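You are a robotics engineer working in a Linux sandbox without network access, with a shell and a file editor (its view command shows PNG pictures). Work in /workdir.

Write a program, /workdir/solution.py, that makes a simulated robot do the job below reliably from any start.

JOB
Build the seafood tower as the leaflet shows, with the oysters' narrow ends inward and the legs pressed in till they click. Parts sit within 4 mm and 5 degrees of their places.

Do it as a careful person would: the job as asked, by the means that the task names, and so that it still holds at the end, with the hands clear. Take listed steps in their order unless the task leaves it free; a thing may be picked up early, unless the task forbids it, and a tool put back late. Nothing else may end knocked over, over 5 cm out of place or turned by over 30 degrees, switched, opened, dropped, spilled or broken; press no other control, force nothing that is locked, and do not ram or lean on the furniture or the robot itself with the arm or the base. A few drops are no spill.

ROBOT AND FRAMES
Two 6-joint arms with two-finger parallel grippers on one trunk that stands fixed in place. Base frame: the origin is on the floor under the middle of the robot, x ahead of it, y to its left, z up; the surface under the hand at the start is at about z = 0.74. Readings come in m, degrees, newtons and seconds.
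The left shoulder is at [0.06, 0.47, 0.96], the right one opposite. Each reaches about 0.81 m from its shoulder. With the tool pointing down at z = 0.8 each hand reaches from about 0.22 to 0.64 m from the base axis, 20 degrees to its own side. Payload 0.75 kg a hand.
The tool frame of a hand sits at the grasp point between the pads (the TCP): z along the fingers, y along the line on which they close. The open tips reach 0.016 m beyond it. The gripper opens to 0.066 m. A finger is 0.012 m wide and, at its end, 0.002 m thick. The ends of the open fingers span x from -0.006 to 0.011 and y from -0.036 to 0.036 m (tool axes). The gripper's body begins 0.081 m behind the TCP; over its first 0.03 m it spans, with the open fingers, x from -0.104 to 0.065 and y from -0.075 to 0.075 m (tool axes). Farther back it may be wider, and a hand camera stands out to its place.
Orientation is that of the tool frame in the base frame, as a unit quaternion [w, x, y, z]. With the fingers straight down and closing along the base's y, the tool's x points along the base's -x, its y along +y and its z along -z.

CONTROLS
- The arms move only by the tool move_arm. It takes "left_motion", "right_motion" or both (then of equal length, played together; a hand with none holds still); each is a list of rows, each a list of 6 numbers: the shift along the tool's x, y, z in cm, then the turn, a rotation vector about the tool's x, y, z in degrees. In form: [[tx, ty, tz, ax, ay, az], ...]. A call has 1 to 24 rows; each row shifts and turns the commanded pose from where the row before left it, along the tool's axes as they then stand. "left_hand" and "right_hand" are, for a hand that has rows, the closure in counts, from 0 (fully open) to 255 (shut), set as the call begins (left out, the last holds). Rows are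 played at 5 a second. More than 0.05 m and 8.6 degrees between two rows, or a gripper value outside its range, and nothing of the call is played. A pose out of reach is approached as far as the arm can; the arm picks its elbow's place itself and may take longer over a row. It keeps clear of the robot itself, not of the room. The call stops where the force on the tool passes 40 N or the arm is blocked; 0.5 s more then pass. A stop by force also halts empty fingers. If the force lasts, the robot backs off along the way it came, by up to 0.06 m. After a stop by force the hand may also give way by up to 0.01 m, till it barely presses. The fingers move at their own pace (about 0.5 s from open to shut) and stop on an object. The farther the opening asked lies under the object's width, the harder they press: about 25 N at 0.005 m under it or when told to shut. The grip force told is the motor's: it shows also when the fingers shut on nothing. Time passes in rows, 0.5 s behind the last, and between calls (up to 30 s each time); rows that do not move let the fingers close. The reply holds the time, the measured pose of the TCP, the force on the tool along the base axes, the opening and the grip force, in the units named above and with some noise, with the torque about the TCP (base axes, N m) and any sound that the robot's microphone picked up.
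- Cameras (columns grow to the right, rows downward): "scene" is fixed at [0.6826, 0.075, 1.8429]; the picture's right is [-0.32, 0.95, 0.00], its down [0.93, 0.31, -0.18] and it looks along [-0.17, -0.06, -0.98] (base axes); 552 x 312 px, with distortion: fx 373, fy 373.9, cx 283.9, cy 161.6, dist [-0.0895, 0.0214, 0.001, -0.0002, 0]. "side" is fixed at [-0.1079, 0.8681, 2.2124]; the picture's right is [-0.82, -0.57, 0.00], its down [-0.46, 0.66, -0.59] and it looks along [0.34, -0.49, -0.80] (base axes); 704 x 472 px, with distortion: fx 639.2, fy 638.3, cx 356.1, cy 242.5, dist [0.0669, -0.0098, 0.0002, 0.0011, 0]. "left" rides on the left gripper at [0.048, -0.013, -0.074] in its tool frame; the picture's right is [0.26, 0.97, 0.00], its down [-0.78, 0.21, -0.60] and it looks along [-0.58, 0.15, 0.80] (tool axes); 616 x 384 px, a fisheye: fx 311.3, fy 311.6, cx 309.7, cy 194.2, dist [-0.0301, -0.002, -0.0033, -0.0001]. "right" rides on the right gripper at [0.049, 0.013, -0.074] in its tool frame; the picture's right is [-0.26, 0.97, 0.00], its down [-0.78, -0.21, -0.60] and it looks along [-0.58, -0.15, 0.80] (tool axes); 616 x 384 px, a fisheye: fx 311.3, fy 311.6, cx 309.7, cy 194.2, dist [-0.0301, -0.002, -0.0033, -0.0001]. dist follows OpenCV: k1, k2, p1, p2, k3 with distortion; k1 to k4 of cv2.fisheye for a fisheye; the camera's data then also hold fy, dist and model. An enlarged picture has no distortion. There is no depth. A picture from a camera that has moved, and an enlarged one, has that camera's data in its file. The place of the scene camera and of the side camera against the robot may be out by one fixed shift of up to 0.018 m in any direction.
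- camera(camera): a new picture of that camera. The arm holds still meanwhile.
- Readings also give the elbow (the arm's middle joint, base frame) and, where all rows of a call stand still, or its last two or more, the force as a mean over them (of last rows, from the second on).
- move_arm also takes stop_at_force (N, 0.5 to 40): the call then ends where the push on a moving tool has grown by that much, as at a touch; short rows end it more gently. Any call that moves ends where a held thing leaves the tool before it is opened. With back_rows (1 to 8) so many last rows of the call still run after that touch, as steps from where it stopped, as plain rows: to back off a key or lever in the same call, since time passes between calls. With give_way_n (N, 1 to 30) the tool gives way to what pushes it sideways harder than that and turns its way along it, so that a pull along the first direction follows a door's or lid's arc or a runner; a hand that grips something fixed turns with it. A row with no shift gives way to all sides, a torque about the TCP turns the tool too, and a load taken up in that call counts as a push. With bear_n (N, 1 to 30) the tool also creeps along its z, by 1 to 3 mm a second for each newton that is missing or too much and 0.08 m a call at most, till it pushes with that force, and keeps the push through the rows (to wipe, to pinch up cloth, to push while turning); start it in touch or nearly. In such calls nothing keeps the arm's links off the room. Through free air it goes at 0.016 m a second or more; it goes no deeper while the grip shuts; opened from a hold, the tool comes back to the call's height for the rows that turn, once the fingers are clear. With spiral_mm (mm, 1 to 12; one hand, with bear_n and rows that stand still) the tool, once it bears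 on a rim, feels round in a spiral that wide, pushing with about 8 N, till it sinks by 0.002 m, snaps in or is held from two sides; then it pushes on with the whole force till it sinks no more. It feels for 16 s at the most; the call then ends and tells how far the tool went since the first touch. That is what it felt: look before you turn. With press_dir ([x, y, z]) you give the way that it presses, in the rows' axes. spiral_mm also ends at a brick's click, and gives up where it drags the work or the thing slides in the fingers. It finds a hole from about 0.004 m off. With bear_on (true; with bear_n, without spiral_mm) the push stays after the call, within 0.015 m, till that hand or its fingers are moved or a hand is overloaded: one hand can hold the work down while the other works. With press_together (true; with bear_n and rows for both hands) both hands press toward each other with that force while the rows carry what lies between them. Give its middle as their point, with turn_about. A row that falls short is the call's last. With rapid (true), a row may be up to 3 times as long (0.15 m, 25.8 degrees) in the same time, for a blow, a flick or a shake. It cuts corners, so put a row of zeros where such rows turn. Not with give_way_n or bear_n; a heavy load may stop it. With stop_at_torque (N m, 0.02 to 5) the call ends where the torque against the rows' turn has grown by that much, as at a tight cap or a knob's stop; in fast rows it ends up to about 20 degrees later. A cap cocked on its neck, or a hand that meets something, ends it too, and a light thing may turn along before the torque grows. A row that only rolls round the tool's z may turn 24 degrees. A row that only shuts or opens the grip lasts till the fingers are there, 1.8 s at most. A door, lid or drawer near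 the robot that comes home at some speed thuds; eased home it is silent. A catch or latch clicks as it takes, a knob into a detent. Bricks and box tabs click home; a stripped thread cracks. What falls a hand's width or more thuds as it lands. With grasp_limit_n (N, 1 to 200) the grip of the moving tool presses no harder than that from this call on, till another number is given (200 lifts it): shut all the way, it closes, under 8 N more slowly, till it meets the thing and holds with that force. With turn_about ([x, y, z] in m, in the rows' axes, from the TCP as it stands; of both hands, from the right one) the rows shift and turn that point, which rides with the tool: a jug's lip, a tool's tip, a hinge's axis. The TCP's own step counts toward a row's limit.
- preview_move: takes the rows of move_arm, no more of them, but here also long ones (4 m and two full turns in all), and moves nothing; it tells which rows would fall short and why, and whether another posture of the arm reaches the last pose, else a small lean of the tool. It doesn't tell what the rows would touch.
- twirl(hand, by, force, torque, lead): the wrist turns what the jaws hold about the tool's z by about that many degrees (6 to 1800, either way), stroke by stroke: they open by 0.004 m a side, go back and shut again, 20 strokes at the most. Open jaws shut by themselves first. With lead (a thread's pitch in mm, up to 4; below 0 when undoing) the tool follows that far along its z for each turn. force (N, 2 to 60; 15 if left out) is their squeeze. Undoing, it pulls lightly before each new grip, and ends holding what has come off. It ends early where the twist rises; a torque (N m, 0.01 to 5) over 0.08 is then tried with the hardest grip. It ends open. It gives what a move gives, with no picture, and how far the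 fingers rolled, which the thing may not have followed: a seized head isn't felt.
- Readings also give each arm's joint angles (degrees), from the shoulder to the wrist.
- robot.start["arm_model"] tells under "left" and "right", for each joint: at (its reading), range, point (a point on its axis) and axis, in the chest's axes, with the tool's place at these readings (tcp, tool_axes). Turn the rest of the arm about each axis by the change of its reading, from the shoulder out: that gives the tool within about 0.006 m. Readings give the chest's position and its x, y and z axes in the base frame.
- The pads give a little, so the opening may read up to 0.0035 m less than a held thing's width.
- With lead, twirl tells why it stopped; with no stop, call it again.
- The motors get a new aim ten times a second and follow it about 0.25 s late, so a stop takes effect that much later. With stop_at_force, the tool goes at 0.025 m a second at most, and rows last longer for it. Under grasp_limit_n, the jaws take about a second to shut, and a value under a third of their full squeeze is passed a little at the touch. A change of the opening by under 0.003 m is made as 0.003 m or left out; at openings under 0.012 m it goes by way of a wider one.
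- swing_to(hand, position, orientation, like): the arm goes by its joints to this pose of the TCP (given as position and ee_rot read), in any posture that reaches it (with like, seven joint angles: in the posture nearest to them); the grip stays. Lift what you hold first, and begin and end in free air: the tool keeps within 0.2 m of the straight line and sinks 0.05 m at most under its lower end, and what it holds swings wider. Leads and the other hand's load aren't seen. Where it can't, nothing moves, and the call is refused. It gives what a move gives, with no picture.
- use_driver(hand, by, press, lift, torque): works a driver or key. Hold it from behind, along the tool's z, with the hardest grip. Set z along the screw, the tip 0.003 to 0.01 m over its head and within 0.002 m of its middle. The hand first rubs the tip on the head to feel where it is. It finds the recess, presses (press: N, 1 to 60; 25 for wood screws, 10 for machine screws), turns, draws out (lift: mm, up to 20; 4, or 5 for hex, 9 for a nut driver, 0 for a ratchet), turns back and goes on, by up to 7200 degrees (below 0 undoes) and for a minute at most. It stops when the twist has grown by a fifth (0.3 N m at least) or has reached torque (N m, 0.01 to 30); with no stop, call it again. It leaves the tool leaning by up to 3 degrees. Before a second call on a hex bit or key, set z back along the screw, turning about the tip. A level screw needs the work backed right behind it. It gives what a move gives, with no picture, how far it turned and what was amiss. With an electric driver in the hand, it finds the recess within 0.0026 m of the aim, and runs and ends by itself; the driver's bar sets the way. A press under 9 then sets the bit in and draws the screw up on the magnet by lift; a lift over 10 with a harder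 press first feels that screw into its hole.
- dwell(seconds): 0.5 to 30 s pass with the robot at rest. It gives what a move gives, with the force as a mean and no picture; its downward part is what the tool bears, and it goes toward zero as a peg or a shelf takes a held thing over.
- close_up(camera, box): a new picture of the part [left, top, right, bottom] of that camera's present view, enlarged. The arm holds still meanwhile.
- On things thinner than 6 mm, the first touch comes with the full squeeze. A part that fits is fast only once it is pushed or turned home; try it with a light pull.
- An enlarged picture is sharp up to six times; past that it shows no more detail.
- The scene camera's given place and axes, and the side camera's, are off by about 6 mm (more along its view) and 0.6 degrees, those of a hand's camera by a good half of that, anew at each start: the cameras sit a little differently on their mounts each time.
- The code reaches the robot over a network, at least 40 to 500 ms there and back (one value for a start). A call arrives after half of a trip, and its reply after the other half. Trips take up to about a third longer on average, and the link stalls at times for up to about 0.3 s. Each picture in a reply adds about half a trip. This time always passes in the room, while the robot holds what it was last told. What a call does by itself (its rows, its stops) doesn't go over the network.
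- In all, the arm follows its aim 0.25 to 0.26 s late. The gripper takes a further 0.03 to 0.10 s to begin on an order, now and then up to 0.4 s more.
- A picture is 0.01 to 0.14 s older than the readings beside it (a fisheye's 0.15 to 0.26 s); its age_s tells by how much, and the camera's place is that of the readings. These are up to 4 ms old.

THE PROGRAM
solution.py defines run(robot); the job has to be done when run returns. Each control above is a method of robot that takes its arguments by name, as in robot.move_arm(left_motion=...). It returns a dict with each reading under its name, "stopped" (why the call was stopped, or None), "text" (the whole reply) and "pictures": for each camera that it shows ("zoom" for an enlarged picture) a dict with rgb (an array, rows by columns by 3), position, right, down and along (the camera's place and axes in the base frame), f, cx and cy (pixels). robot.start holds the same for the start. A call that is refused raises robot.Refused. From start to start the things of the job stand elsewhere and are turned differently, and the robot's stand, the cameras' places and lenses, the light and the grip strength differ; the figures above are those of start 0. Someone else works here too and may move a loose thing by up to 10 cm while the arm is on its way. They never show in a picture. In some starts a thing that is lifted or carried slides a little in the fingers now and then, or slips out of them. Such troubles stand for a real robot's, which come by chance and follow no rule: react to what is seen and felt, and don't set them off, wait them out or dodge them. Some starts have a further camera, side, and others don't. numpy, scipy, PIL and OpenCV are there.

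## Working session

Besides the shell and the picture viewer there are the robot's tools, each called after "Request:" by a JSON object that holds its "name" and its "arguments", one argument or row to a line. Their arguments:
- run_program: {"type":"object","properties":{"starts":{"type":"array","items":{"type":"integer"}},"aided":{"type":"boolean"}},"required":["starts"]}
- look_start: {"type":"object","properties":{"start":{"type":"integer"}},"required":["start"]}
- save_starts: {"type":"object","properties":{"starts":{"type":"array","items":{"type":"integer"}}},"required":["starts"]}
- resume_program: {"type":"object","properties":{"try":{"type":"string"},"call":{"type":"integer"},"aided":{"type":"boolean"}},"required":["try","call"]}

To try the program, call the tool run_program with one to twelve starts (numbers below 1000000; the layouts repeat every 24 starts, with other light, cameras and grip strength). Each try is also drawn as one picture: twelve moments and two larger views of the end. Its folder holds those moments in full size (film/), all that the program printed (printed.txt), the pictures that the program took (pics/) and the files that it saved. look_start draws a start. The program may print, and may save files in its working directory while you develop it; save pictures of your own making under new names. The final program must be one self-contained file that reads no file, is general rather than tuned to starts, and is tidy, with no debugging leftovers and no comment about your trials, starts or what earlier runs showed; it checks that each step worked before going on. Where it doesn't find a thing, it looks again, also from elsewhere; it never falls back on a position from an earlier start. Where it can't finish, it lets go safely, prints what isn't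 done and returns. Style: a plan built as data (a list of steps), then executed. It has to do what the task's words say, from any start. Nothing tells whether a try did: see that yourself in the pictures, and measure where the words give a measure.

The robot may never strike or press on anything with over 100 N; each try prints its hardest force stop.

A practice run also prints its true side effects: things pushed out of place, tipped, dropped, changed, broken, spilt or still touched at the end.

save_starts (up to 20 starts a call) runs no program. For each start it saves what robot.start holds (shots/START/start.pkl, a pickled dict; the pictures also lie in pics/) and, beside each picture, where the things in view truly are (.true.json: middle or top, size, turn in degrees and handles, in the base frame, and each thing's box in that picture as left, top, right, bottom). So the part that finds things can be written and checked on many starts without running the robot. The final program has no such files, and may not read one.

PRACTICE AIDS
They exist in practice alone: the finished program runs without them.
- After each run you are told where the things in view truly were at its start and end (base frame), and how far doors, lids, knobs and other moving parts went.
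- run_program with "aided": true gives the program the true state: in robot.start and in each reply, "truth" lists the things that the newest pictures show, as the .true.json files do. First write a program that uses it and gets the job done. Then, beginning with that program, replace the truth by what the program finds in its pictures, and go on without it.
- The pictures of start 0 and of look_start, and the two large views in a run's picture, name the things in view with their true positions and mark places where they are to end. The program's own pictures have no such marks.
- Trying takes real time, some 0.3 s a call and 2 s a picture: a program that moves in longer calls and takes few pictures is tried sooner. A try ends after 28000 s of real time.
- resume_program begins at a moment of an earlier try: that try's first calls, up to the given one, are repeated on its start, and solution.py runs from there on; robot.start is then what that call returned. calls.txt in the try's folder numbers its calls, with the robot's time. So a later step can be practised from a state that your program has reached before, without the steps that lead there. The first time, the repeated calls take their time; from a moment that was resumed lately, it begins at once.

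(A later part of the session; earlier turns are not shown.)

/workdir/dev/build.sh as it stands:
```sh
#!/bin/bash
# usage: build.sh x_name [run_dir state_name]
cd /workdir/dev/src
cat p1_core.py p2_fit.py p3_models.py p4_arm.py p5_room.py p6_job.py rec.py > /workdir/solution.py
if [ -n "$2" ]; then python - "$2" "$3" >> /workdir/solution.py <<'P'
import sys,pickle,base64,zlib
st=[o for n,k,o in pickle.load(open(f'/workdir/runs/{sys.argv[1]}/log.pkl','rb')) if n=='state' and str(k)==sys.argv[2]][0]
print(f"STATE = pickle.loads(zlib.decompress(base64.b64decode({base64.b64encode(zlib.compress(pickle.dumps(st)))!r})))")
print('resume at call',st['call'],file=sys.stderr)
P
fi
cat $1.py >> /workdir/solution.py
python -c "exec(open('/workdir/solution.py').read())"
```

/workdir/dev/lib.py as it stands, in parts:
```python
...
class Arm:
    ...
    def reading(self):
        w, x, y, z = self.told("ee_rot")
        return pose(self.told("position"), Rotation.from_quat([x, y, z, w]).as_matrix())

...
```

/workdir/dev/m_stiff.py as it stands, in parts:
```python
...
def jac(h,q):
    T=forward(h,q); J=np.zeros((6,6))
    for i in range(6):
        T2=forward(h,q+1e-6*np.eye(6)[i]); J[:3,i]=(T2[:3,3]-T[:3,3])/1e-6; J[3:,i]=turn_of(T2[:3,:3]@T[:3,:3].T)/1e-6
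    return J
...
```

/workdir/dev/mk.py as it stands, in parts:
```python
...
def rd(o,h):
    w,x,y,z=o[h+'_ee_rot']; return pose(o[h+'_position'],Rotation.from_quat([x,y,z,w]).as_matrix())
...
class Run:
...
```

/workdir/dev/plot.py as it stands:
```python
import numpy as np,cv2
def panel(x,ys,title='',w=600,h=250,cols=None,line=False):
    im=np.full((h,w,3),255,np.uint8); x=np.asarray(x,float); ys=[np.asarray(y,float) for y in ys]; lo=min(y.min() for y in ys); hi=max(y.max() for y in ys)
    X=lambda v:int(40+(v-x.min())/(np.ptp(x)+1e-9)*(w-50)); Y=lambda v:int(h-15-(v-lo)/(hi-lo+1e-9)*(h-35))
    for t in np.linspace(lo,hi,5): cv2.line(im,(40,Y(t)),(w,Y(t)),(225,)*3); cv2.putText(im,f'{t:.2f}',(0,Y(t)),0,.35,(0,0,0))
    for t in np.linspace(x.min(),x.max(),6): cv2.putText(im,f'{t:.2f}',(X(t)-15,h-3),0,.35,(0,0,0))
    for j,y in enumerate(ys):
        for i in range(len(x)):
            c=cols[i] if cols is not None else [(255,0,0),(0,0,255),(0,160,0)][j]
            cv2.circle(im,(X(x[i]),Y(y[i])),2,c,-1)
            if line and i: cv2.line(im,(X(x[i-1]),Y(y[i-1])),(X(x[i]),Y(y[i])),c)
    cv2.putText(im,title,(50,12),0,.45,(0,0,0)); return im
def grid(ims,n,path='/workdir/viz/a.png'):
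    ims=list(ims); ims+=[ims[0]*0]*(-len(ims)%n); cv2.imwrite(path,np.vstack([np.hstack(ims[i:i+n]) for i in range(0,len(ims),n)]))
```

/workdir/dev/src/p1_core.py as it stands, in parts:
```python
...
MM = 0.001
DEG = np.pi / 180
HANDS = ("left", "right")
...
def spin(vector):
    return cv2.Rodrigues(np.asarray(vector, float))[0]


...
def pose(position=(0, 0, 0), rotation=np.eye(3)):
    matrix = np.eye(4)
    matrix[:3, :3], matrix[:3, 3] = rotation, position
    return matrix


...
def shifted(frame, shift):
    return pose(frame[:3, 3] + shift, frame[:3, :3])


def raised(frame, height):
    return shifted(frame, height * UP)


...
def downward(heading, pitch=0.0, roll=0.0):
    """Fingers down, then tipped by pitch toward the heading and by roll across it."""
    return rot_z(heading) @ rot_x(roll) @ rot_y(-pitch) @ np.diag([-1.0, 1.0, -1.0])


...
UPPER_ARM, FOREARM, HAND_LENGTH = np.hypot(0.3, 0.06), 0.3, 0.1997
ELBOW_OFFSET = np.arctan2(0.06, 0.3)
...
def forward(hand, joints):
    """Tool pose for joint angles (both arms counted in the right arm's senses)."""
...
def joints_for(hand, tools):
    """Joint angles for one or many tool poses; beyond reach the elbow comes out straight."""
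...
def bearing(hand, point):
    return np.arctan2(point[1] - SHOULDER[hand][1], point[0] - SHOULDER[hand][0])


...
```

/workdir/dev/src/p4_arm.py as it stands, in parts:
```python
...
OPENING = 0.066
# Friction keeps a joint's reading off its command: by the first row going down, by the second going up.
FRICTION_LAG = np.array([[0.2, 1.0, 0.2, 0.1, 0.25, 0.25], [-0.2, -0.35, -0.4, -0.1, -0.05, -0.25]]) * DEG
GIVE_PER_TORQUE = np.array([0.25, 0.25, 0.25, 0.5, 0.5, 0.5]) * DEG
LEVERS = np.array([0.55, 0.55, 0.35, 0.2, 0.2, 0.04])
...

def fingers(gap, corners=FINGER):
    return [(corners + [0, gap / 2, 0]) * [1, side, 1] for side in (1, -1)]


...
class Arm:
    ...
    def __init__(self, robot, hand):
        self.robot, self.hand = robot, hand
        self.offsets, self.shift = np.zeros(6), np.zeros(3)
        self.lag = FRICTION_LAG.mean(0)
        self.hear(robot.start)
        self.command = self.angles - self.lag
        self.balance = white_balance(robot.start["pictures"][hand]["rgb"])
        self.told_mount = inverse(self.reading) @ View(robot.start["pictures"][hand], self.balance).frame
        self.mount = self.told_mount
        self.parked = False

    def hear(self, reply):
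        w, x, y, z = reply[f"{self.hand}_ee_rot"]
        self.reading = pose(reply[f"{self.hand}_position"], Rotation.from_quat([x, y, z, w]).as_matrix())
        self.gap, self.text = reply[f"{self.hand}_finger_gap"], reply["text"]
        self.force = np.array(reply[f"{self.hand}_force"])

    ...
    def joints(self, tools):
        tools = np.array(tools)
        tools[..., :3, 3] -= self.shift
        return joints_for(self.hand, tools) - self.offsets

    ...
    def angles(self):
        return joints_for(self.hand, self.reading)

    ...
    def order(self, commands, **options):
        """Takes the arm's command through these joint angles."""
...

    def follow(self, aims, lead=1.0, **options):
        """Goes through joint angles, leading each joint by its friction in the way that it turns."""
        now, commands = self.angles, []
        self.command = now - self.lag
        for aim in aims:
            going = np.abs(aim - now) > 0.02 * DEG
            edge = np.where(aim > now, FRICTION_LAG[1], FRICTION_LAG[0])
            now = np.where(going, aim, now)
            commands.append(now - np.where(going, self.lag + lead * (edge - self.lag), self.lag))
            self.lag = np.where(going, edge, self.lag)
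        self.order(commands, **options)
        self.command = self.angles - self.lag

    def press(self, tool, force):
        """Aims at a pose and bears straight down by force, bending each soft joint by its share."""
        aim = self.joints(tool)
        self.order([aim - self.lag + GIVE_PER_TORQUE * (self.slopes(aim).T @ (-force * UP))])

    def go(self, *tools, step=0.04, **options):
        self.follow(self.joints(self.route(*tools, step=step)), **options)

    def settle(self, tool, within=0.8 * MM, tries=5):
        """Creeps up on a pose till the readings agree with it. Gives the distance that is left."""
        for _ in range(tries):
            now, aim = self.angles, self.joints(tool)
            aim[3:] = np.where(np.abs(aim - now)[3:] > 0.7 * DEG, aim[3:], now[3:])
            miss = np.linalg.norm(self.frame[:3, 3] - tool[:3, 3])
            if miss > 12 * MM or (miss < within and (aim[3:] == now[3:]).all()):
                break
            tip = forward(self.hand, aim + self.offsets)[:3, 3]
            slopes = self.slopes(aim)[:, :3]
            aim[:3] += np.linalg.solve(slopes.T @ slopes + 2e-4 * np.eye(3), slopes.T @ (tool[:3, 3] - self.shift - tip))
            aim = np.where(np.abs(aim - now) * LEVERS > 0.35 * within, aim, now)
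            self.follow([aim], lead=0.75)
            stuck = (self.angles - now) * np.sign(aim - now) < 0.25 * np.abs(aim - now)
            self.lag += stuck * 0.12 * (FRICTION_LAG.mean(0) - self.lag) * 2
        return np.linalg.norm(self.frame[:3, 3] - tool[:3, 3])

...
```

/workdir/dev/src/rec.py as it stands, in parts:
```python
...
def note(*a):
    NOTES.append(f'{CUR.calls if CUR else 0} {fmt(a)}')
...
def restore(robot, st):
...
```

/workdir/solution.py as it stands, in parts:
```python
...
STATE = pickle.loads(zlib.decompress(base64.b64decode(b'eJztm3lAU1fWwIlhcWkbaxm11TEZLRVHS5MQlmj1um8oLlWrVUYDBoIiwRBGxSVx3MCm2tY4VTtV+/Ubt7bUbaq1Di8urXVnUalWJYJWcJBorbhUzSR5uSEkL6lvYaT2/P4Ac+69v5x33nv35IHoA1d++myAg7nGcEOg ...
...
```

View /workdir/viz/a.png

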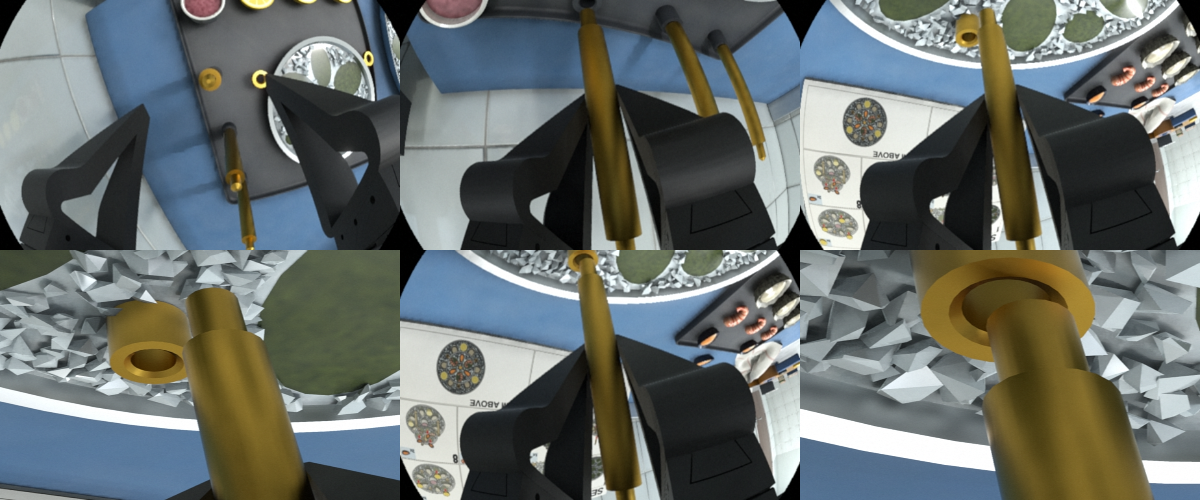

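```bash
cd /workdir/dev; python - <<'E'
from m_stiff import *
r=Run('017_start9'); h='right'; prev=None
for c,(n,k,o) in r.calls.items():
    if h+'_position' not in o: continue
    T=rd(o,h); q=joints_for(h,T); j=np.array(o[h+'_joint angles'])[[0,1,3,4,5,6]]
    if c>=76 and c<=92 and n=='move_arm':
        C=forward(h,prev[0]-np.array([0,.5,-.1,0,.1,0])*DEG); C0=C
        for row in k[h+'_motion']: C=C@pose(np.array(row[:3])/100,spin(np.array(row[3:])*DEG))
        print(c,'dc',(joints_for(h,C)-joints_for(h,C0))/DEG,'dq',(q-prev[0])/DEG,'dj',j-prev[1])
    prev=(q,j)
print(q/DEG,j); print(o['text'])
for name in ('012_start9',):
  r=Run(name)
  for h in HANDS:
    d=[]
    for c,(n,k,o) in r.calls.items():
        if n=='move_arm' and h+'_motion' in k and not np.any(k[h+'_motion']) and r.calls[c-1][0]=='move_arm' and h+'_motion' in r.calls[c-1][1]:
            d.append(np.array(o[h+'_position'])-r.calls[c-1][2][h+'_position'])
    print(h,len(d),np.percentile(np.linalg.norm(d,axis=1)*1000,[10,30,50,70,90]))
E
```

```text
78 dc [-3.13  4.45 -7.79  4.84  3.34 -6.2 ] dq [-2.68  4.74 -7.78  4.44  3.67 -5.72] dj [-2.7  4.7 -7.7  4.5  3.6 -5.7]
79 dc [-0.   -1.26 -0.64 -0.01 -0.    0.  ] dq [-0.04  0.02 -0.64  0.57  0.39 -0.47] dj [-0.1  0.1 -0.7  0.6  0.4 -0.5]
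80 dc [-0.06 -0.31  0.65 -0.    0.    0.  ] dq [-0.18 -0.06  0.07  0.34 -0.39 -0.31] dj [-0.1 -0.1  0.   0.2 -0.2 -0.2]
81 dc [ 0.5  -0.2   0.38 -0.92  0.   -0.01] dq [-0.02 -0.03  0.43 -1.1  -0.12 -0.17] dj [ 0.   0.   0.5 -1.2 -0.2  0. ]
82 dc [ 0.31 -0.32 -0.   -0.    0.    1.21] dq [ 0.42 -0.26  0.05 -0.61  0.17  1.64] dj [ 0.3 -0.3  0.  -0.3  0.1  1.3]
83 dc [-0.5   1.11 -0.59  1.07  0.01 -1.17] dq [-0.05  0.02 -0.09  0.88  0.16 -0.5 ] dj [ 0.1  0.   0.   0.7  0.1 -0.3]
86 dc [-0.23  0.55  0.83  0.08 -0.87 -0.24] dq [-0.16 -0.05  0.16  0.23 -0.86 -0.43] dj [-0.2  0.   0.   0.4 -0.8 -0.6]
87 dc [ 0.    0.29  0.11 -0.34  0.34  0.58] dq [-0.1   0.15  0.59 -0.21 -0.06  0.14] dj [-0.1  0.2  0.6 -0.5  0.   0.4]
88 dc [ 0.52  0.64 -0.87  0.32 -0.92 -0.63] dq [ 0.07  0.77 -0.21  0.47 -0.97 -0.86] dj [ 0.   0.8 -0.2  0.7 -0.9 -1.1]
89 dc [ 0.04  0.25  0.09 -0.29 -0.17  0.66] dq [ 0.09  0.3  -0.01 -0.44 -0.12  0.4 ] dj [ 0.1  0.3  0.  -0.2 -0.1  0.2]
90 dc [-0.    0.28  0.1   0.04 -0.38 -0.04] dq [-0.03  0.2  -0.03  0.19 -0.31 -0.17] dj [ 0.   0.2 -0.1  0.  -0.3  0. ]
91 dc [-0.    0.13  0.05  0.02 -0.18 -0.02] dq [-0.01  0.23 -0.02  0.08 -0.1  -0.07] dj [ 0.   0.2  0.   0.  -0.1  0. ]
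92 dc [-0.    0.2   0.07  0.03 -0.27 -0.03] dq [-0.02  0.19 -0.12  0.19 -0.32 -0.32] dj [ 0.   0.1  0.   0.  -0.5  0. ]
[43.46 45.76 77.04  2.24 25.24 -8.92] [43.4 45.9 76.9  2.3 25.4 -9. ]
t: 200.1
left_position: [0.3238, 0.4466, 0.994]
left_ee_rot: [0.027, 0.035, 0.999, 0.005]
left_force: [1.7, 0.7, -0.1]
left_moment: [0.01, 0.01, -0.03]
left_finger_gap: 0.0659
left_grip_force: 0.1
left_joint angles: [5.7, -18.2, 0.0, 121.8, -0.8, 73.5, 1.9]
left_elbow: [0.0229, 0.4741, 1.264]
right_position: [0.5039, -0.0448, 0.7944]
right_ee_rot: [0.259, -0.411, 0.869, 0.094]
right_force: [-3.8, -2.6, 3.8]
right_moment: [0.04, -0.18, -0.02]
right_finger_gap: 0.0133
right_grip_force: 33.2
right_joint angles: [43.4, 45.9, 0.0, 76.9, 2.3, 25.4, -9.0]
right_elbow: [0.246, -0.2932, 1.1261]
right joints allow a turn about the tool's z of: [180.0, -160.0]
chest position: [-0.0002, -0.0002, 0.9599]
chest axes: [[1.0, 0.0, 0.0002], [0.0, 1.0, 0.0001], [-0.0002, -0.0001, 1.0]]
stops so far: 1, the hardest at 41 N
stopped in row 2 (right hand): the force on the tool passed its limit at 41 N (the readings are from after the stop); the commanded pose is now the measured one
left 58 [0.57 0.81 1.2  1.62 2.35]
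right 12 [0.37 0.56 0.97 1.31 1.58]
```

```bash
cd /workdir/dev; cat > src/x_n.py <<'E'

def main(robot):
    job = restore(robot, STATE); arm = job.arms[0]
    arm.hear(robot.dwell(seconds=0.5))
    arm.go(raised(arm.frame, .05)); p0 = arm.reading[:3, 3].copy(); q0 = arm.angles
    def say(tag, o): arm.hear(o); note(tag, o['t'], (arm.reading[:3, 3] - p0) / MM, (arm.angles - q0) / DEG)
    for i in range(6): say('dwell', robot.dwell(seconds=.5))
    say('dwell3', robot.dwell(seconds=3))
    for i in range(6): say('zero1', robot.move_arm(right_motion=[[0] * 6]))
    for i in range(5): say('zero8', robot.move_arm(right_motion=[[0] * 6] * 8))
    for i in range(3): say('dwell', robot.dwell(seconds=.5))
    for i in range(4): say('left', robot.move_arm(left_motion=[[0] * 6]))
    for i in range(6): say('tiny', robot.move_arm(right_motion=[[0, 0, .001, 0, 0, 0]]))
    for i in range(4): say('stopf', robot.move_arm(right_motion=[[0, 0, .001, 0, 0, 0]], stop_at_force=20))
E
./build.sh x_n 012_start9 ready
```

```text
resume at call 61
```

Request:
{"name": "resume_program", "arguments": {
  "try": "012_start9",
  "call": 61,
  "aided": true
}}

```text
start 9: the program ran to its end; ended at 187 s after 37 calls; force stops 0; side effects: none; picture: runs/018_start9/film.png
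truly, at the start (base frame, m): large ice platter middle [0.398, -0.05, 0.76], turned -90.0 degrees; oyster middle [0.276, 0.323, 0.755], turned 17.0 degrees; oyster middle [0.293, 0.242, 0.755], turned 5.0 degrees; oyster middle [0.311, 0.16, 0.755], turned 15.0 degrees; oyster middle [0.366, 0.342, 0.755], turned 8.0 degrees; oyster middle [0.383, 0.261, 0.755], turned 20.0 degrees; oyster middle [0.401, 0.18, 0.755], turned 9.0 degrees; lemon half middle [0.295, -0.274, 0.755], turned -94.0 degrees; lemon half middle [0.291, -0.34, 0.755], turned -94.0 degrees; lemon half middle [0.287, -0.405, 0.755], turned -94.0 degrees; sauce pot middle [0.282, -0.471, 0.761], turned -94.0 degrees; small ice dish middle [0.46, -0.353, 0.777], turned -94.0 degrees; prawn middle [0.443, 0.361, 0.753], turned 18.0 degrees; mussel middle [0.509, 0.372, 0.753], turned 6.0 degrees; prawn middle [0.461, 0.279, 0.753], turned 7.0 degrees; mussel middle [0.614, 0.318, 0.749], turned -23.0 degrees
truly, at the end (base frame, m): large ice platter middle [0.398, -0.05, 0.76], turned -90.0 degrees; oyster middle [0.276, 0.323, 0.755], turned 17.0 degrees; oyster middle [0.293, 0.242, 0.755], turned 5.0 degrees; oyster middle [0.311, 0.16, 0.755], turned 15.0 degrees; oyster middle [0.366, 0.342, 0.755], turned 8.0 degrees; oyster middle [0.383, 0.261, 0.755], turned 20.0 degrees; oyster middle [0.401, 0.18, 0.755], turned 9.0 degrees; lemon half middle [0.295, -0.274, 0.755], turned -94.0 degrees; lemon half middle [0.291, -0.34, 0.755], turned -94.0 degrees; lemon half middle [0.287, -0.405, 0.755], turned -94.0 degrees; sauce pot middle [0.282, -0.471, 0.761], turned -94.0 degrees; small ice dish middle [0.46, -0.353, 0.777], turned -94.0 degrees; prawn middle [0.443, 0.361, 0.753],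 turned 18.0 degrees; mussel middle [0.509, 0.372, 0.754], turned 6.0 degrees; prawn middle [0.461, 0.279, 0.753], turned 7.0 degrees; mussel middle [0.614, 0.318, 0.749], turned -23.0 degrees
```

```bash
cd /workdir; cut -c1-200 runs/018_start9/notes.txt | tr -s ' '
```

```text
64 dwell 144.50 [0.1 0.1 0.2] [ 0.02 0.02 -0.05 0. 0.04 0.01]
65 dwell 145.70 [0.3 0.1 0.5] [ 0. -0.03 -0.09 0.01 0.01 -0.01]
66 dwell 146.80 [0.4 0.3 0.5] [ 0.04 -0. -0.12 0.02 0.02 0.03]
67 dwell 148.00 [0.5 0.3 0.7] [ 0.03 -0.06 -0.12 0.03 -0.03 0.02]
68 dwell 149.20 [0.6 0.4 0.9] [ 0.13 -0.06 -0.16 -0.07 -0.01 0. ]
69 dwell 150.40 [0.7 0.3 1.2] [ 0.03 -0.12 -0.19 0.02 -0.04 -0.11]
70 dwell3 154.10 [0.9 0.5 1.7] [ 0.06 -0.09 -0.32 0.02 0.06 -0.09]
71 zero1 154.90 [1.2 0.4 1.6] [ 0.02 -0.11 -0.3 0.02 -0.05 -0.12]
72 zero1 155.80 [1.2 0.4 1.7] [ 0.02 -0.12 -0.32 0.02 -0.03 -0.12]
73 zero1 156.70 [1.2 0.4 1.8] [ 0.02 -0.12 -0.34 0.02 -0.01 -0.12]
74 zero1 157.60 [1.3 0.5 1.8] [ 0.04 -0.1 -0.36 0.03 -0.01 -0.11]
75 zero1 158.50 [1.3 0.5 1.9] [ 0.12 -0.12 -0.35 -0.08 -0.01 -0.14]
76 zero1 159.40 [1.3 0.5 2. ] [ 0.12 -0.12 -0.37 -0.08 0.01 -0.14]
77 zero8 161.70 [1.4 0.5 2.4] [ 0.12 -0.18 -0.41 -0.07 0. -0.15]
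78 zero8 164.00 [1.4 0.6 2.6] [ 0.14 -0.19 -0.44 -0.07 0.04 -0.14]
79 zero8 166.20 [1.5 0.6 2.7] [ 0.13 -0.17 -0.48 -0.07 0.06 -0.15]
80 zero8 168.50 [1.5 0.7 2.8] [ 0.15 -0.24 -0.45 -0.05 -0. -0.13]
81 zero8 170.80 [1.2 0.6 2.9] [ 0.14 -0.3 -0.41 -0.06 0.02 -0.14]
82 dwell 172.00 [1.2 0.6 2.9] [ 0.14 -0.3 -0.41 -0.06 0.02 -0.14]
83 dwell 173.20 [1.2 0.6 3. ] [ 0.14 -0.31 -0.43 -0.06 0.03 -0.15]
84 dwell 174.30 [1.2 0.6 3. ] [ 0.14 -0.31 -0.43 -0.06 0.03 -0.15]
85 left 175.20 [1.2 0.6 3.1] [ 0.14 -0.31 -0.44 -0.06 0.05 -0.15]
86 left 176.10 [1.2 0.7 3.1] [ 0.16 -0.31 -0.45 -0.05 0.06 -0.13]
87 left 177.00 [1.2 0.7 3.1] [ 0.16 -0.31 -0.45 -0.05 0.06 -0.13]
88 left 177.90 [1.2 0.7 3.2] [ 0.16 -0.31 -0.46 -0.05 0.08 -0.13]
89 tiny 178.80 [1.2 0.7 3.2] [ 0.16 -0.31 -0.46 -0.05 0.08 -0.13]
90 tiny 179.70 [1.2 0.7 3.2] [ 0.17 -0.32 -0.46 -0.06 0.07 -0.23]
91 tiny 180.60 [1.2 0.7 3.2] [ 0.17 -0.32 -0.46 -0.06 0.07 -0.23]
92 tiny 181.40 [1.2 0.7 3.3] [ 0.17 -0.32 -0.47 -0.07 0.08 -0.24]
93 tiny 182.30 [1.2 0.7 3.3] [ 0.17 -0.32 -0.47 -0.07 0.08 -0.24]
94 tiny 183.20 [1.2 0.7 3.3] [ 0.17 -0.32 -0.47 -0.07 0.08 -0.24]
95 stopf 184.10 [1.2 0.7 3.3] [ 0.16 -0.39 -0.43 -0.06 -0. -0.24]
96 stopf 185.00 [1.2 0.7 3.4] [ 0.16 -0.4 -0.44 -0.06 0.02 -0.24]
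97 stopf 185.90 [1.2 0.7 3.4] [ 0.16 -0.4 -0.44 -0.06 0.02 -0.24]
98 stopf 186.80 [1.2 0.7 3.4] [ 0.16 -0.4 -0.44 -0.06 0.02 -0.24]
98 END real 29.18 cpu 0.11
```

```bash
cd /workdir/dev; cat > m_band2.py <<'E'
from m_stiff import *
from plot import *
def lever(q):
    return .306*np.sin(q[1]+ELBOW_OFFSET), .3*np.sin(q[1]+q[2])
def series(name,h):
    """lag from an exactly tracked command, for calls in which a joint's last motion is clear"""
    r=Run(name); st=[o for n,k,o in r.log if n=='start'][0]
    def track(x0):
        cmd=rd(st,h)@pose(x0[:3],spin(x0[3:])); out=[]; qp=joints_for(h,rd(st,h))
        for c,(n,k,o) in r.calls.items():
            if n=='move_arm' and h+'_motion' in k:
                if 'out of reach' in o['text'] or o['stopped'] or "robot's body" in o['text']: break
                path=[cmd]
                for row in k[h+'_motion']: path.append(path[-1]@pose(np.array(row[:3])/100,spin(np.array(row[3:])*DEG)))
                cmd=path[-1]; Q=joints_for(h,np.array(path)); q=joints_for(h,rd(o,h))
                tail=Q[max(len(Q)-6,0):]; d=np.diff(tail,axis=0); mono=(np.abs(d.sum(0))>=np.abs(d).sum(0)-1e-4)
                s=np.sign(d.sum(0))*mono*(np.abs(d.sum(0))>np.array([1,2.2,1.2,1,1,1])*DEG)
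                if np.any(k[h+'_motion']): out.append(np.r_[(q-Q[-1])/DEG,s,q,lever(q),c])
        return np.array(out)
    def model(D,x):
        a,b=D[:,18],D[:,19]; T=forward
        sag=np.c_[0*a,x[0]+x[1]*(a+.6*b),x[2]+x[3]*b,0*a,x[4]+0*a,0*a]
        half=np.c_[x[5]+0*a,x[6]+x[7]*(a+.6*b),x[8]+x[9]*b,x[10]+0*a,x[11]+0*a,x[12]+0*a]
        return sag-D[:,6:12]*half
    def f(x):
        D=track(x[:6]); return np.r_[((D[:,:6]-model(D,x[6:]))*(D[:,6:12]!=0)/[.1,.1,.1,.2,.2,.3]).ravel(),x[6:][[1,3,7,9]]*.3]
    s=least_squares(f,np.zeros(19),x_scale=np.r_[[.001]*6,[1]*13],loss='soft_l1',max_nfev=6); D=track(s.x[:6])
    res=D[:,:6]-model(D,s.x[6:]); print(name,h,len(D),'sag',s.x[6:11],'half',s.x[11:],'res',np.array([np.std(res[D[:,6+j]!=0,j]) for j in range(6)]),flush=True)
    return D
if __name__=='__main__':
  ims=[]
  for name,h in (('012_start9','left'),('012_start9','right'),('012_start0','right'),('012_start0','left')):
    D=series(name,h)
    for j,x in ((1,D[:,18]+.6*D[:,19]),(2,D[:,19]),(4,D[:,13]+D[:,14]+D[:,16])):
        m=D[:,6+j]!=0; ims.append(panel(x[m],[D[m,j]],f'{name} {h} j{j+1}',400,200,cols=[(255,0,0) if d>0 else (0,0,255) for d in D[m,6+j]]))
  for name in ('011_start1','011_start13','011_start16','011_start20','011_start21'):
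    for h in HANDS: series(name,h)
  grid(ims,3)
E
OMP_NUM_THREADS=1 python m_band2.py | tr -s ' '
```

```text
012_start9 left 280 sag [-0.32 0.69 0.46 0.22 -0.11] half [0.26 0.49 0.4 0.42 0.12 0.25 0.15 0.33] res [0.26 0.25 0.51 0.49 0.31 0.39]
012_start9 right 83 sag [-0.87 3.48 0.58 0.51 -0.07] half [ 0.12 0.14 1.65 0.86 -1.25 0.29 0.19 0.29] res [0.24 0.18 0.32 0.33 0.2 0.29]
012_start0 right 164 sag [-0.05 2.19 0.7 -1.48 0.08] half [ 0.25 0.3 1.31 0.79 -0.97 0.07 0.11 0.29] res [0.21 0.26 0.46 0.45 0.29 0.41]
012_start0 left 103 sag [-1.5 4.21 0.22 0.88 0.24] half [ 0.3 0.64 0.29 0.6 -0.47 0.12 0.16 0.25] res [0.21 0.18 0.35 0.3 0.32 0.32]
011_start1 left 11 sag [0.01 0.12 0.12 0.04 0.02] half [ 0.21 0.3 0.16 0.23 0.05 0.2 -0.08 0.22] res [0.23 0.15 0.3 0.24 0.21 0.36]
011_start1 right 10 sag [-0.06 0.79 -0.11 -0.04 -0. ] half [ 0.23 0.25 0.36 0.29 -0.04 -0.37 -0.03 0.25] res [0.13 0.14 0.13 0.45 0.13 0.31]
011_start13 left 11 sag [-0.24 0.54 0.52 0.16 -0.1 ] half [ 0.12 0.33 0.38 0.29 0.07 0.16 -0.02 0.3 ] res [0.19 0.24 0.27 0.32 0.29 0.37]
011_start13 right 10 sag [-0.08 0.61 0.33 0.03 0.02] half [ 0.34 0.52 -0.16 0.33 0.1 0.54 0.04 0.22] res [0.19 0.23 0.46 0.35 0.25 0.38]
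011_start16 left 11 sag [-0.47 0.72 0.92 0.16 -0.41] half [ 0.28 0.64 -0.01 0.5 0.14 0.13 0.15 0.22] res [0.27 0.18 0.24 0.2 0.23 0.46]
011_start16 right 10 sag [0.09 0.26 0.15 0.04 0.03] half [0.35 0.41 0.32 0.25 0.11 0.16 0.04 0.35] res [0.23 0.22 0.42 0.03 0.18 0.37]
011_start20 left 11 sag [-0.06 1.49 -0.02 0. 0.04] half [ 0.16 0.27 0.96 0.19 -0. 0.24 -0.02 0.31] res [0.16 0.22 0.4 0.2 0.25 0.26]
011_start20 right 10 sag [-0.79 2.34 0.62 0.02 -0.3 ] half [ 0.2 0.65 -0.45 0.19 0.06 0.18 0.01 0.19] res [0.2 0.19 0.3 0.35 0.16 0.31]
011_start21 left 12 sag [-0.42 1.07 0.5 0.22 -0.17] half [0.11 0.23 0.84 0.38 0.03 0.28 0.11 0.35] res [0.17 0.26 0.27 0.33 0.19 0.37]
011_start21 right 10 sag [-0.4 1.3 0.74 0.12 -0.28] half [0.23 0.57 0.34 0.51 0.06 0.06 0.13 0.23] res [0.22 0.26 0.25 0.42 0.25 0.34]
```

View /workdir/viz/a.png

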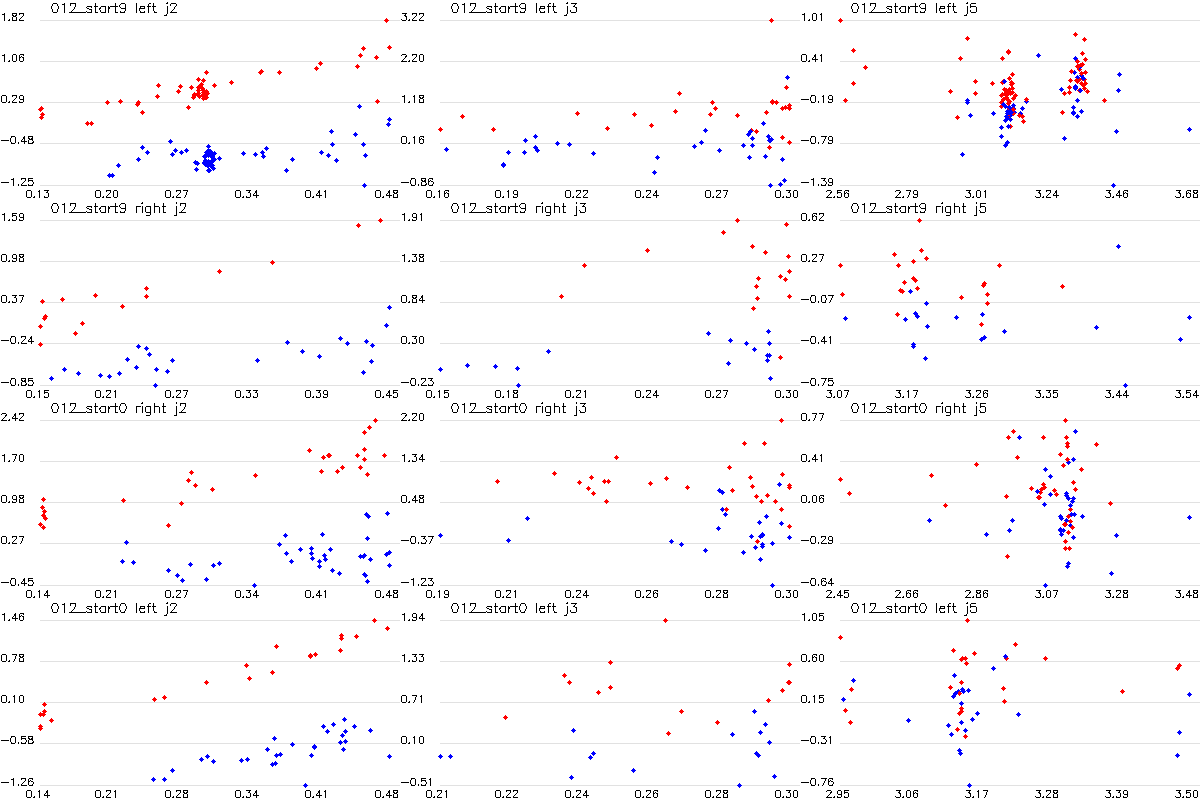

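```bash
cd /workdir/dev; cat > ed.py <<'E'
def sub(f,a,b,n=1):
    s=open('/workdir/dev/src/'+f).read(); assert s.count(a)>=1,(f,a); open('/workdir/dev/src/'+f,'w').write(s.replace(a,b) if n==0 else s.replace(a,b,n))
def between(f,a,b,new):
    s=open('/workdir/dev/src/'+f).read(); i=s.index(a); j=s.index(b,i+1) if b else len(s); open('/workdir/dev/src/'+f,'w').write(s[:i]+new+s[j:])
E
python - <<'E'
from ed import *
between('p4_arm.py','# Friction keeps','GIVE_PER','')
sub('p4_arm.py','def fingers(gap','''def friction_lags(angles):
    """How far friction keeps each joint's reading off its command, while it turns down and while it turns up.
    The shoulder's grows with the weight that it bears."""
    lever = UPPER_ARM * np.sin(angles[1] + ELBOW_OFFSET) + 0.6 * FOREARM * np.sin(angles[1] + angles[2])
    return np.array([[0.23, 3.9 * lever - 0.25, 0.35, 0.15, 0.2, 0.27],
                     [-0.23, 1.3 * lever - 0.85, -0.35, -0.15, -0.1, -0.27]]) * DEG


def fingers(gap''')
sub('p4_arm.py','        self.lag = FRICTION_LAG.mean(0)\n        self.hear(robot.start)\n','        self.hear(robot.start)\n        self.lag = friction_lags(self.angles).mean(0)\n')
between('p4_arm.py','    def follow(','    def press(','''    def follow(self, aims, lead=1.0, **options):
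        """Goes through joint angles, leading each joint by its friction in the way that it turns."""
        now, commands = self.angles, []
        self.lag = np.clip(now - self.command, *friction_lags(now)[::-1])
        self.command = now - self.lag
        for aim in aims:
            going = np.abs(aim - now) > 0.02 * DEG
            edge = np.where(aim > now, *friction_lags(aim)[::-1])
            now = np.where(going, aim, now)
            commands.append(now - np.where(going, self.lag + lead * (edge - self.lag), self.lag))
            self.lag = np.where(going, edge, self.lag)
        self.order(commands, **options)
        self.command = self.angles - self.lag

''')
sub('p4_arm.py','            self.lag += stuck * 0.12 * (FRICTION_LAG.mean(0) - self.lag) * 2\n','            self.command += stuck * 0.24 * (self.lag - friction_lags(now).mean(0))\n')
E
cat > src/x_n.py <<'E'

def main(robot):
    job = restore(robot, STATE); arm = job.arms[0]
    arm.hear(robot.dwell(seconds=0.5)); arm.command = arm.angles - arm.lag
    rng = np.random.default_rng(0); plain = arm.order
    def soft(commands, **o):
        c0 = arm.command; plain([c0 + (commands[0] - c0) * s for s in N] if len(commands) == 1 else commands, **o)
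    for p, pitch in (((.5, -.1, .9), 20), ((.63, -.05, .88), 37)):
        base = pose(p, downward(bearing('right', p), pitch * DEG))
        for N in ([1], [.15, .4, .7, .9, 1], [1, 1, 1, 1, 1]):
            arm.order = plain; arm.go(base); arm.order = soft; E = []; P = []
            for i in range(14):
                t = shifted(base, rng.normal(size=3) * .002); aim = arm.joints(t); arm.follow([aim]); E.append((arm.angles - aim) / DEG); P.append((arm.frame - t)[:3, 3] / MM)
            note(N, 'q', aim / DEG, 'rms', np.sqrt(np.mean(np.square(E), 0)), np.sqrt(np.mean(np.square(P), 0)), np.mean(P, 0))
E
./build.sh x_n 012_start9 ready
```

```text
resume at call 61
```

Request:
{"name": "resume_program", "arguments": {
  "try": "012_start9",
  "call": 61,
  "aided": true
}}

```text
start 9: the program ran to its end; ended at 290 s after 91 calls; force stops 0; side effects: none; picture: runs/019_start9/film.png
truly, at the start (base frame, m): large ice platter middle [0.398, -0.05, 0.76], turned -90.0 degrees; oyster middle [0.276, 0.323, 0.755], turned 17.0 degrees; oyster middle [0.293, 0.242, 0.755], turned 5.0 degrees; oyster middle [0.311, 0.16, 0.755], turned 15.0 degrees; oyster middle [0.366, 0.342, 0.755], turned 8.0 degrees; oyster middle [0.383, 0.261, 0.755], turned 20.0 degrees; oyster middle [0.401, 0.18, 0.755], turned 9.0 degrees; lemon half middle [0.295, -0.274, 0.755], turned -94.0 degrees; lemon half middle [0.291, -0.34, 0.755], turned -94.0 degrees; lemon half middle [0.287, -0.405, 0.755], turned -94.0 degrees; sauce pot middle [0.282, -0.471, 0.761], turned -94.0 degrees; small ice dish middle [0.46, -0.353, 0.777], turned -94.0 degrees; prawn middle [0.443, 0.361, 0.753], turned 18.0 degrees; mussel middle [0.509, 0.372, 0.753], turned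 6.0 degrees; prawn middle [0.461, 0.279, 0.753], turned 7.0 degrees; mussel middle [0.614, 0.318, 0.749], turned -23.0 degrees
truly, at the end (base frame, m): large ice platter middle [0.398, -0.05, 0.76], turned -90.0 degrees; oyster middle [0.276, 0.323, 0.755], turned 17.0 degrees; oyster middle [0.293, 0.242, 0.755], turned 5.0 degrees; oyster middle [0.311, 0.16, 0.755], turned 15.0 degrees; oyster middle [0.366, 0.342, 0.755], turned 8.0 degrees; oyster middle [0.383, 0.261, 0.755], turned 20.0 degrees; oyster middle [0.401, 0.18, 0.755], turned 9.0 degrees; lemon half middle [0.295, -0.274, 0.755], turned -94.0 degrees; lemon half middle [0.291, -0.34, 0.755], turned -94.0 degrees; lemon half middle [0.287, -0.405, 0.755], turned -94.0 degrees; sauce pot middle [0.282, -0.471, 0.761], turned -94.0 degrees; small ice dish middle [0.46, -0.353, 0.777], turned -94.0 degrees; prawn middle [0.443, 0.361, 0.753], turned 18.0 degrees; mussel middle [0.509, 0.372, 0.754], turned 6.0 degrees; prawn middle [0.461, 0.279, 0.753], turned 7.0 degrees; mussel middle [0.614, 0.318, 0.749], turned -23.0 degrees
```

```bash
cd /workdir; cut -c1-200 runs/019_start9/notes.txt | tr -s ' '
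```

```text
77 [1] q [40.89 35.57 69.96 -1.97 56.3 -3.31] rms [0.12 0.18 0.28 0.18 0.36 0.25] [1.5 0.97 2.16] [ 0.02 -0.04 -0.1 ]
92 [0.15, 0.4, 0.7, 0.9, 1] q [41.35 35.44 71.22 -2.16 55.17 -2.76] rms [0.1 0.21 0.58 0.26 0.45 0.28] [1.74 1.28 2.25] [0.07 0.08 0.25]
107 [1, 1, 1, 1, 1] q [41.51 35.22 71.48 -2.23 55.13 -2.57] rms [0.13 0.14 0.39 0.24 0.28 0.25] [0.98 1.34 1.89] [-0.01 0.13 0.03]
122 [1] q [37.63 61.87 30.82 -2.31 52.14 -2.77] rms [0.08 0.62 1.11 0.2 0.65 0.16] [0.82 1.15 1.74] [ 0.04 0. -0.11]
137 [0.15, 0.4, 0.7, 0.9, 1] q [37.68 60.3 32.82 -2.36 51.71 -2.69] rms [0.11 0.49 1.06 0.22 0.68 0.22] [0.83 1.24 1.87] [ 0.06 -0.02 0.31]
152 [1, 1, 1, 1, 1] q [37.78 60.85 32.27 -2.44 51.71 -2.57] rms [0.2 0.54 1.54 0.36 0.78 0.37] [2.45 1.04 3.97] [-0.13 0.05 0.01]
152 END real 105.87 cpu 0.45
```

```bash
cd /workdir/dev; python - <<'E'
from m_stiff import *
from plot import *
r=Run('019_start9'); h='right'; cs=list(r.calls); C=None; out=[]
for c,(n,k,o) in r.calls.items():
    T=rd(o,h); q=joints_for(h,T)
    if c==63: C=forward(h,q-np.array([0,.3,0,0,0,0])*DEG)
    if c>63 and n=='move_arm':
        for row in k[h+'_motion']: C=C@pose(np.array(row[:3])/100,spin(np.array(row[3:])*DEG))
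    if C is not None and c<=107: out.append(np.r_[c,joints_for(h,C)/DEG,np.array(o[h+'_joint angles'])[[0,1,3,4,5,6]],q/DEG])
D=np.array(out); ims=[]
for j in range(6):
    ims.append(panel(D[:,0],[D[:,1+j],D[:,13+j]],f'j{j+1} cmd blue, reading red',600,260,line=True))
grid(ims,2)
E
```

```text
(no output)
```

View /workdir/viz/a.png

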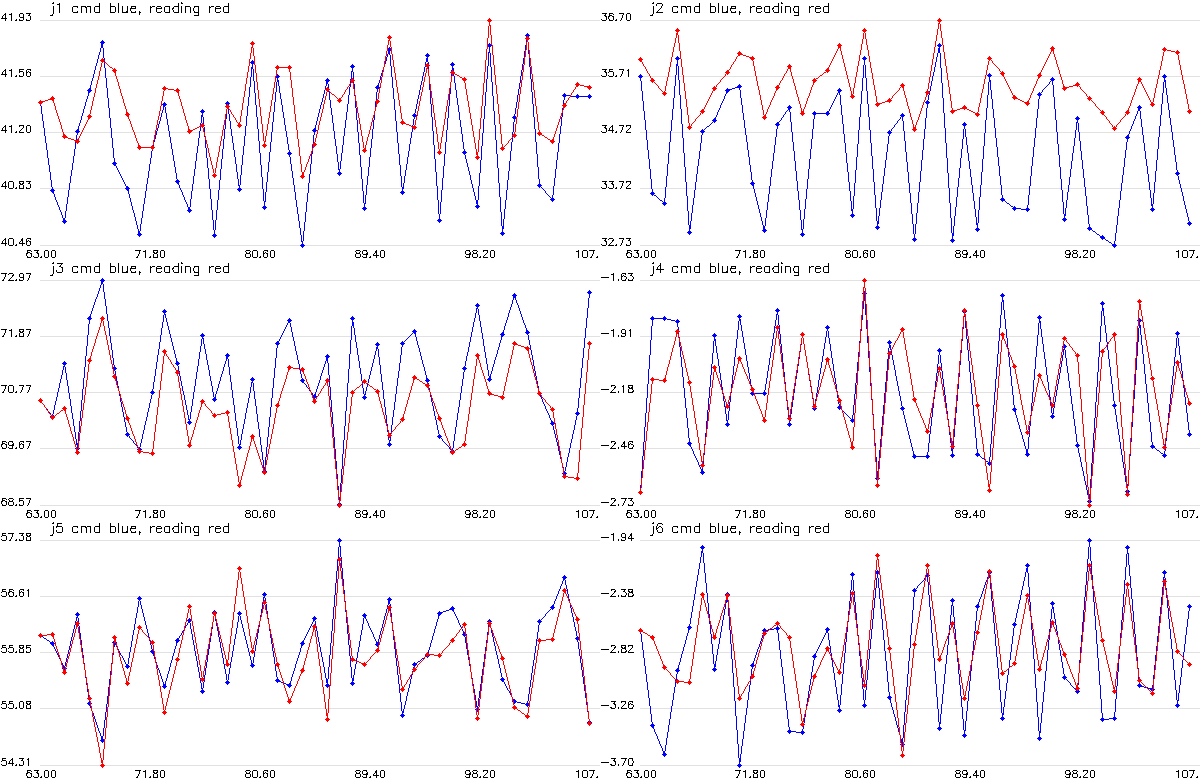

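```bash
cd /workdir/dev; python - <<'E'
from m_stiff import *
r=Run('019_start9'); h='right'; C=None; out=[]
for c,(n,k,o) in r.calls.items():
    T=rd(o,h); q=joints_for(h,T)
    if c==63: C=forward(h,q-np.array([0,.3,0,0,0,0])*DEG)
    if c>63 and n=='move_arm':
        for row in k[h+'_motion']: C=C@pose(np.array(row[:3])/100,spin(np.array(row[3:])*DEG))
    if C is not None: out.append(np.r_[c,joints_for(h,C)/DEG,q/DEG])
A=np.array(out)
for lo,hi in ((64,107),(109,152)):
    i=np.flatnonzero((A[:,0]>=lo)&(A[:,0]<=hi)); lag=A[i,7:]-A[i,1:7]; dc=A[i,1:7]-A[i-1,1:7]; pull=A[i,1:7]-A[i-1,7:]; pull-=pull.mean(0); s=np.tanh(pull/np.array([.2,.5,.3,.15,.15,.25]))
    R=np.zeros_like(lag)
    for j in range(6):
        X=np.c_[np.ones(len(i)),s[:,j]]; b=np.linalg.lstsq(X,lag[:,j],rcond=None)[0]; R[:,j]=lag[:,j]-X@b
        X2=np.c_[np.ones(len(i)),s]; b2=np.linalg.lstsq(X2,lag[:,j],rcond=None)[0]
        print(j+1,b,'res',R[:,j].std().round(2),'| all',b2[1:],(lag[:,j]-X2@b2).std().round(2),'autocorr',np.corrcoef(R[1:,j],R[:-1,j])[0,1].round(2))
    print(np.corrcoef(R.T)); J=jac(h,A[i[0],7:]*DEG); W=(R*DEG)@J.T; print('cart',W[:,:3].std(0)*1000,W[:,3:].std(0)/DEG)
E
```

```text
1 [ 0.22 -0.26] res 0.09 | all [-0.27 -0.03 -0.04  0.04 -0.03  0.03] 0.08 autocorr -0.0
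2 [ 1.28 -0.81] res 0.14 | all [-0.01 -0.81  0.05  0.01  0.04 -0.02] 0.13 autocorr 0.17
3 [-0.56 -0.52] res 0.25 | all [-0.    0.07 -0.54  0.   -0.07  0.05] 0.24 autocorr -0.11
4 [ 0.   -0.12] res 0.14 | all [ 0.    0.01  0.07 -0.17  0.07 -0.07] 0.12 autocorr -0.05
5 [-0.07 -0.09] res 0.25 | all [ 0.01 -0.1   0.01 -0.02 -0.04 -0.05] 0.23 autocorr 0.04
6 [ 0.08 -0.27] res 0.19 | all [-0.04 -0.01 -0.08  0.05 -0.09 -0.21] 0.18 autocorr 0.12
[[ 1.    0.25 -0.15 -0.65  0.13  0.58]
 [ 0.25  1.   -0.84 -0.14  0.67  0.06]
 [-0.15 -0.84  1.    0.19 -0.87 -0.03]
 [-0.65 -0.14  0.19  1.   -0.19 -0.73]
 [ 0.13  0.67 -0.87 -0.19  1.    0.03]
 [ 0.58  0.06 -0.03 -0.73  0.03  1.  ]]
cart [0.59 0.63 0.74] [0.14 0.13 0.13]
1 [ 0.22 -0.25] res 0.08 | all [-0.25 -0.01  0.01  0.01 -0.    0.01] 0.08 autocorr -0.48
2 [ 2.69 -0.66] res 0.42 | all [-0.11 -0.84 -0.41 -0.06 -0.26  0.05] 0.4 autocorr -0.02
3 [-3.11  0.13] res 0.97 | all [ 0.16  0.07  0.51  0.04  0.37 -0.03] 0.95 autocorr -0.08
4 [ 0.08 -0.11] res 0.19 | all [-0.04  0.02 -0.04 -0.14 -0.    0.02] 0.18 autocorr -0.06
5 [1.53 0.08] res 0.59 | all [-0.02  0.07 -0.33 -0.08 -0.28 -0.01] 0.55 autocorr 0.09
6 [ 0.1  -0.31] res 0.2 | all [ 0.04 -0.09 -0.05  0.06 -0.01 -0.31] 0.19 autocorr 0.06
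[[ 1.   -0.18  0.25 -0.62 -0.19  0.47]
 [-0.18  1.   -0.96  0.08  0.9  -0.15]
 [ 0.25 -0.96  1.   -0.1  -0.92  0.2 ]
 [-0.62  0.08 -0.1   1.    0.09 -0.66]
 [-0.19  0.9  -0.92  0.09  1.   -0.27]
 [ 0.47 -0.15  0.2  -0.66 -0.27  1.  ]]
cart [1.22 0.81 1.93] [0.22 0.23 0.14]
```

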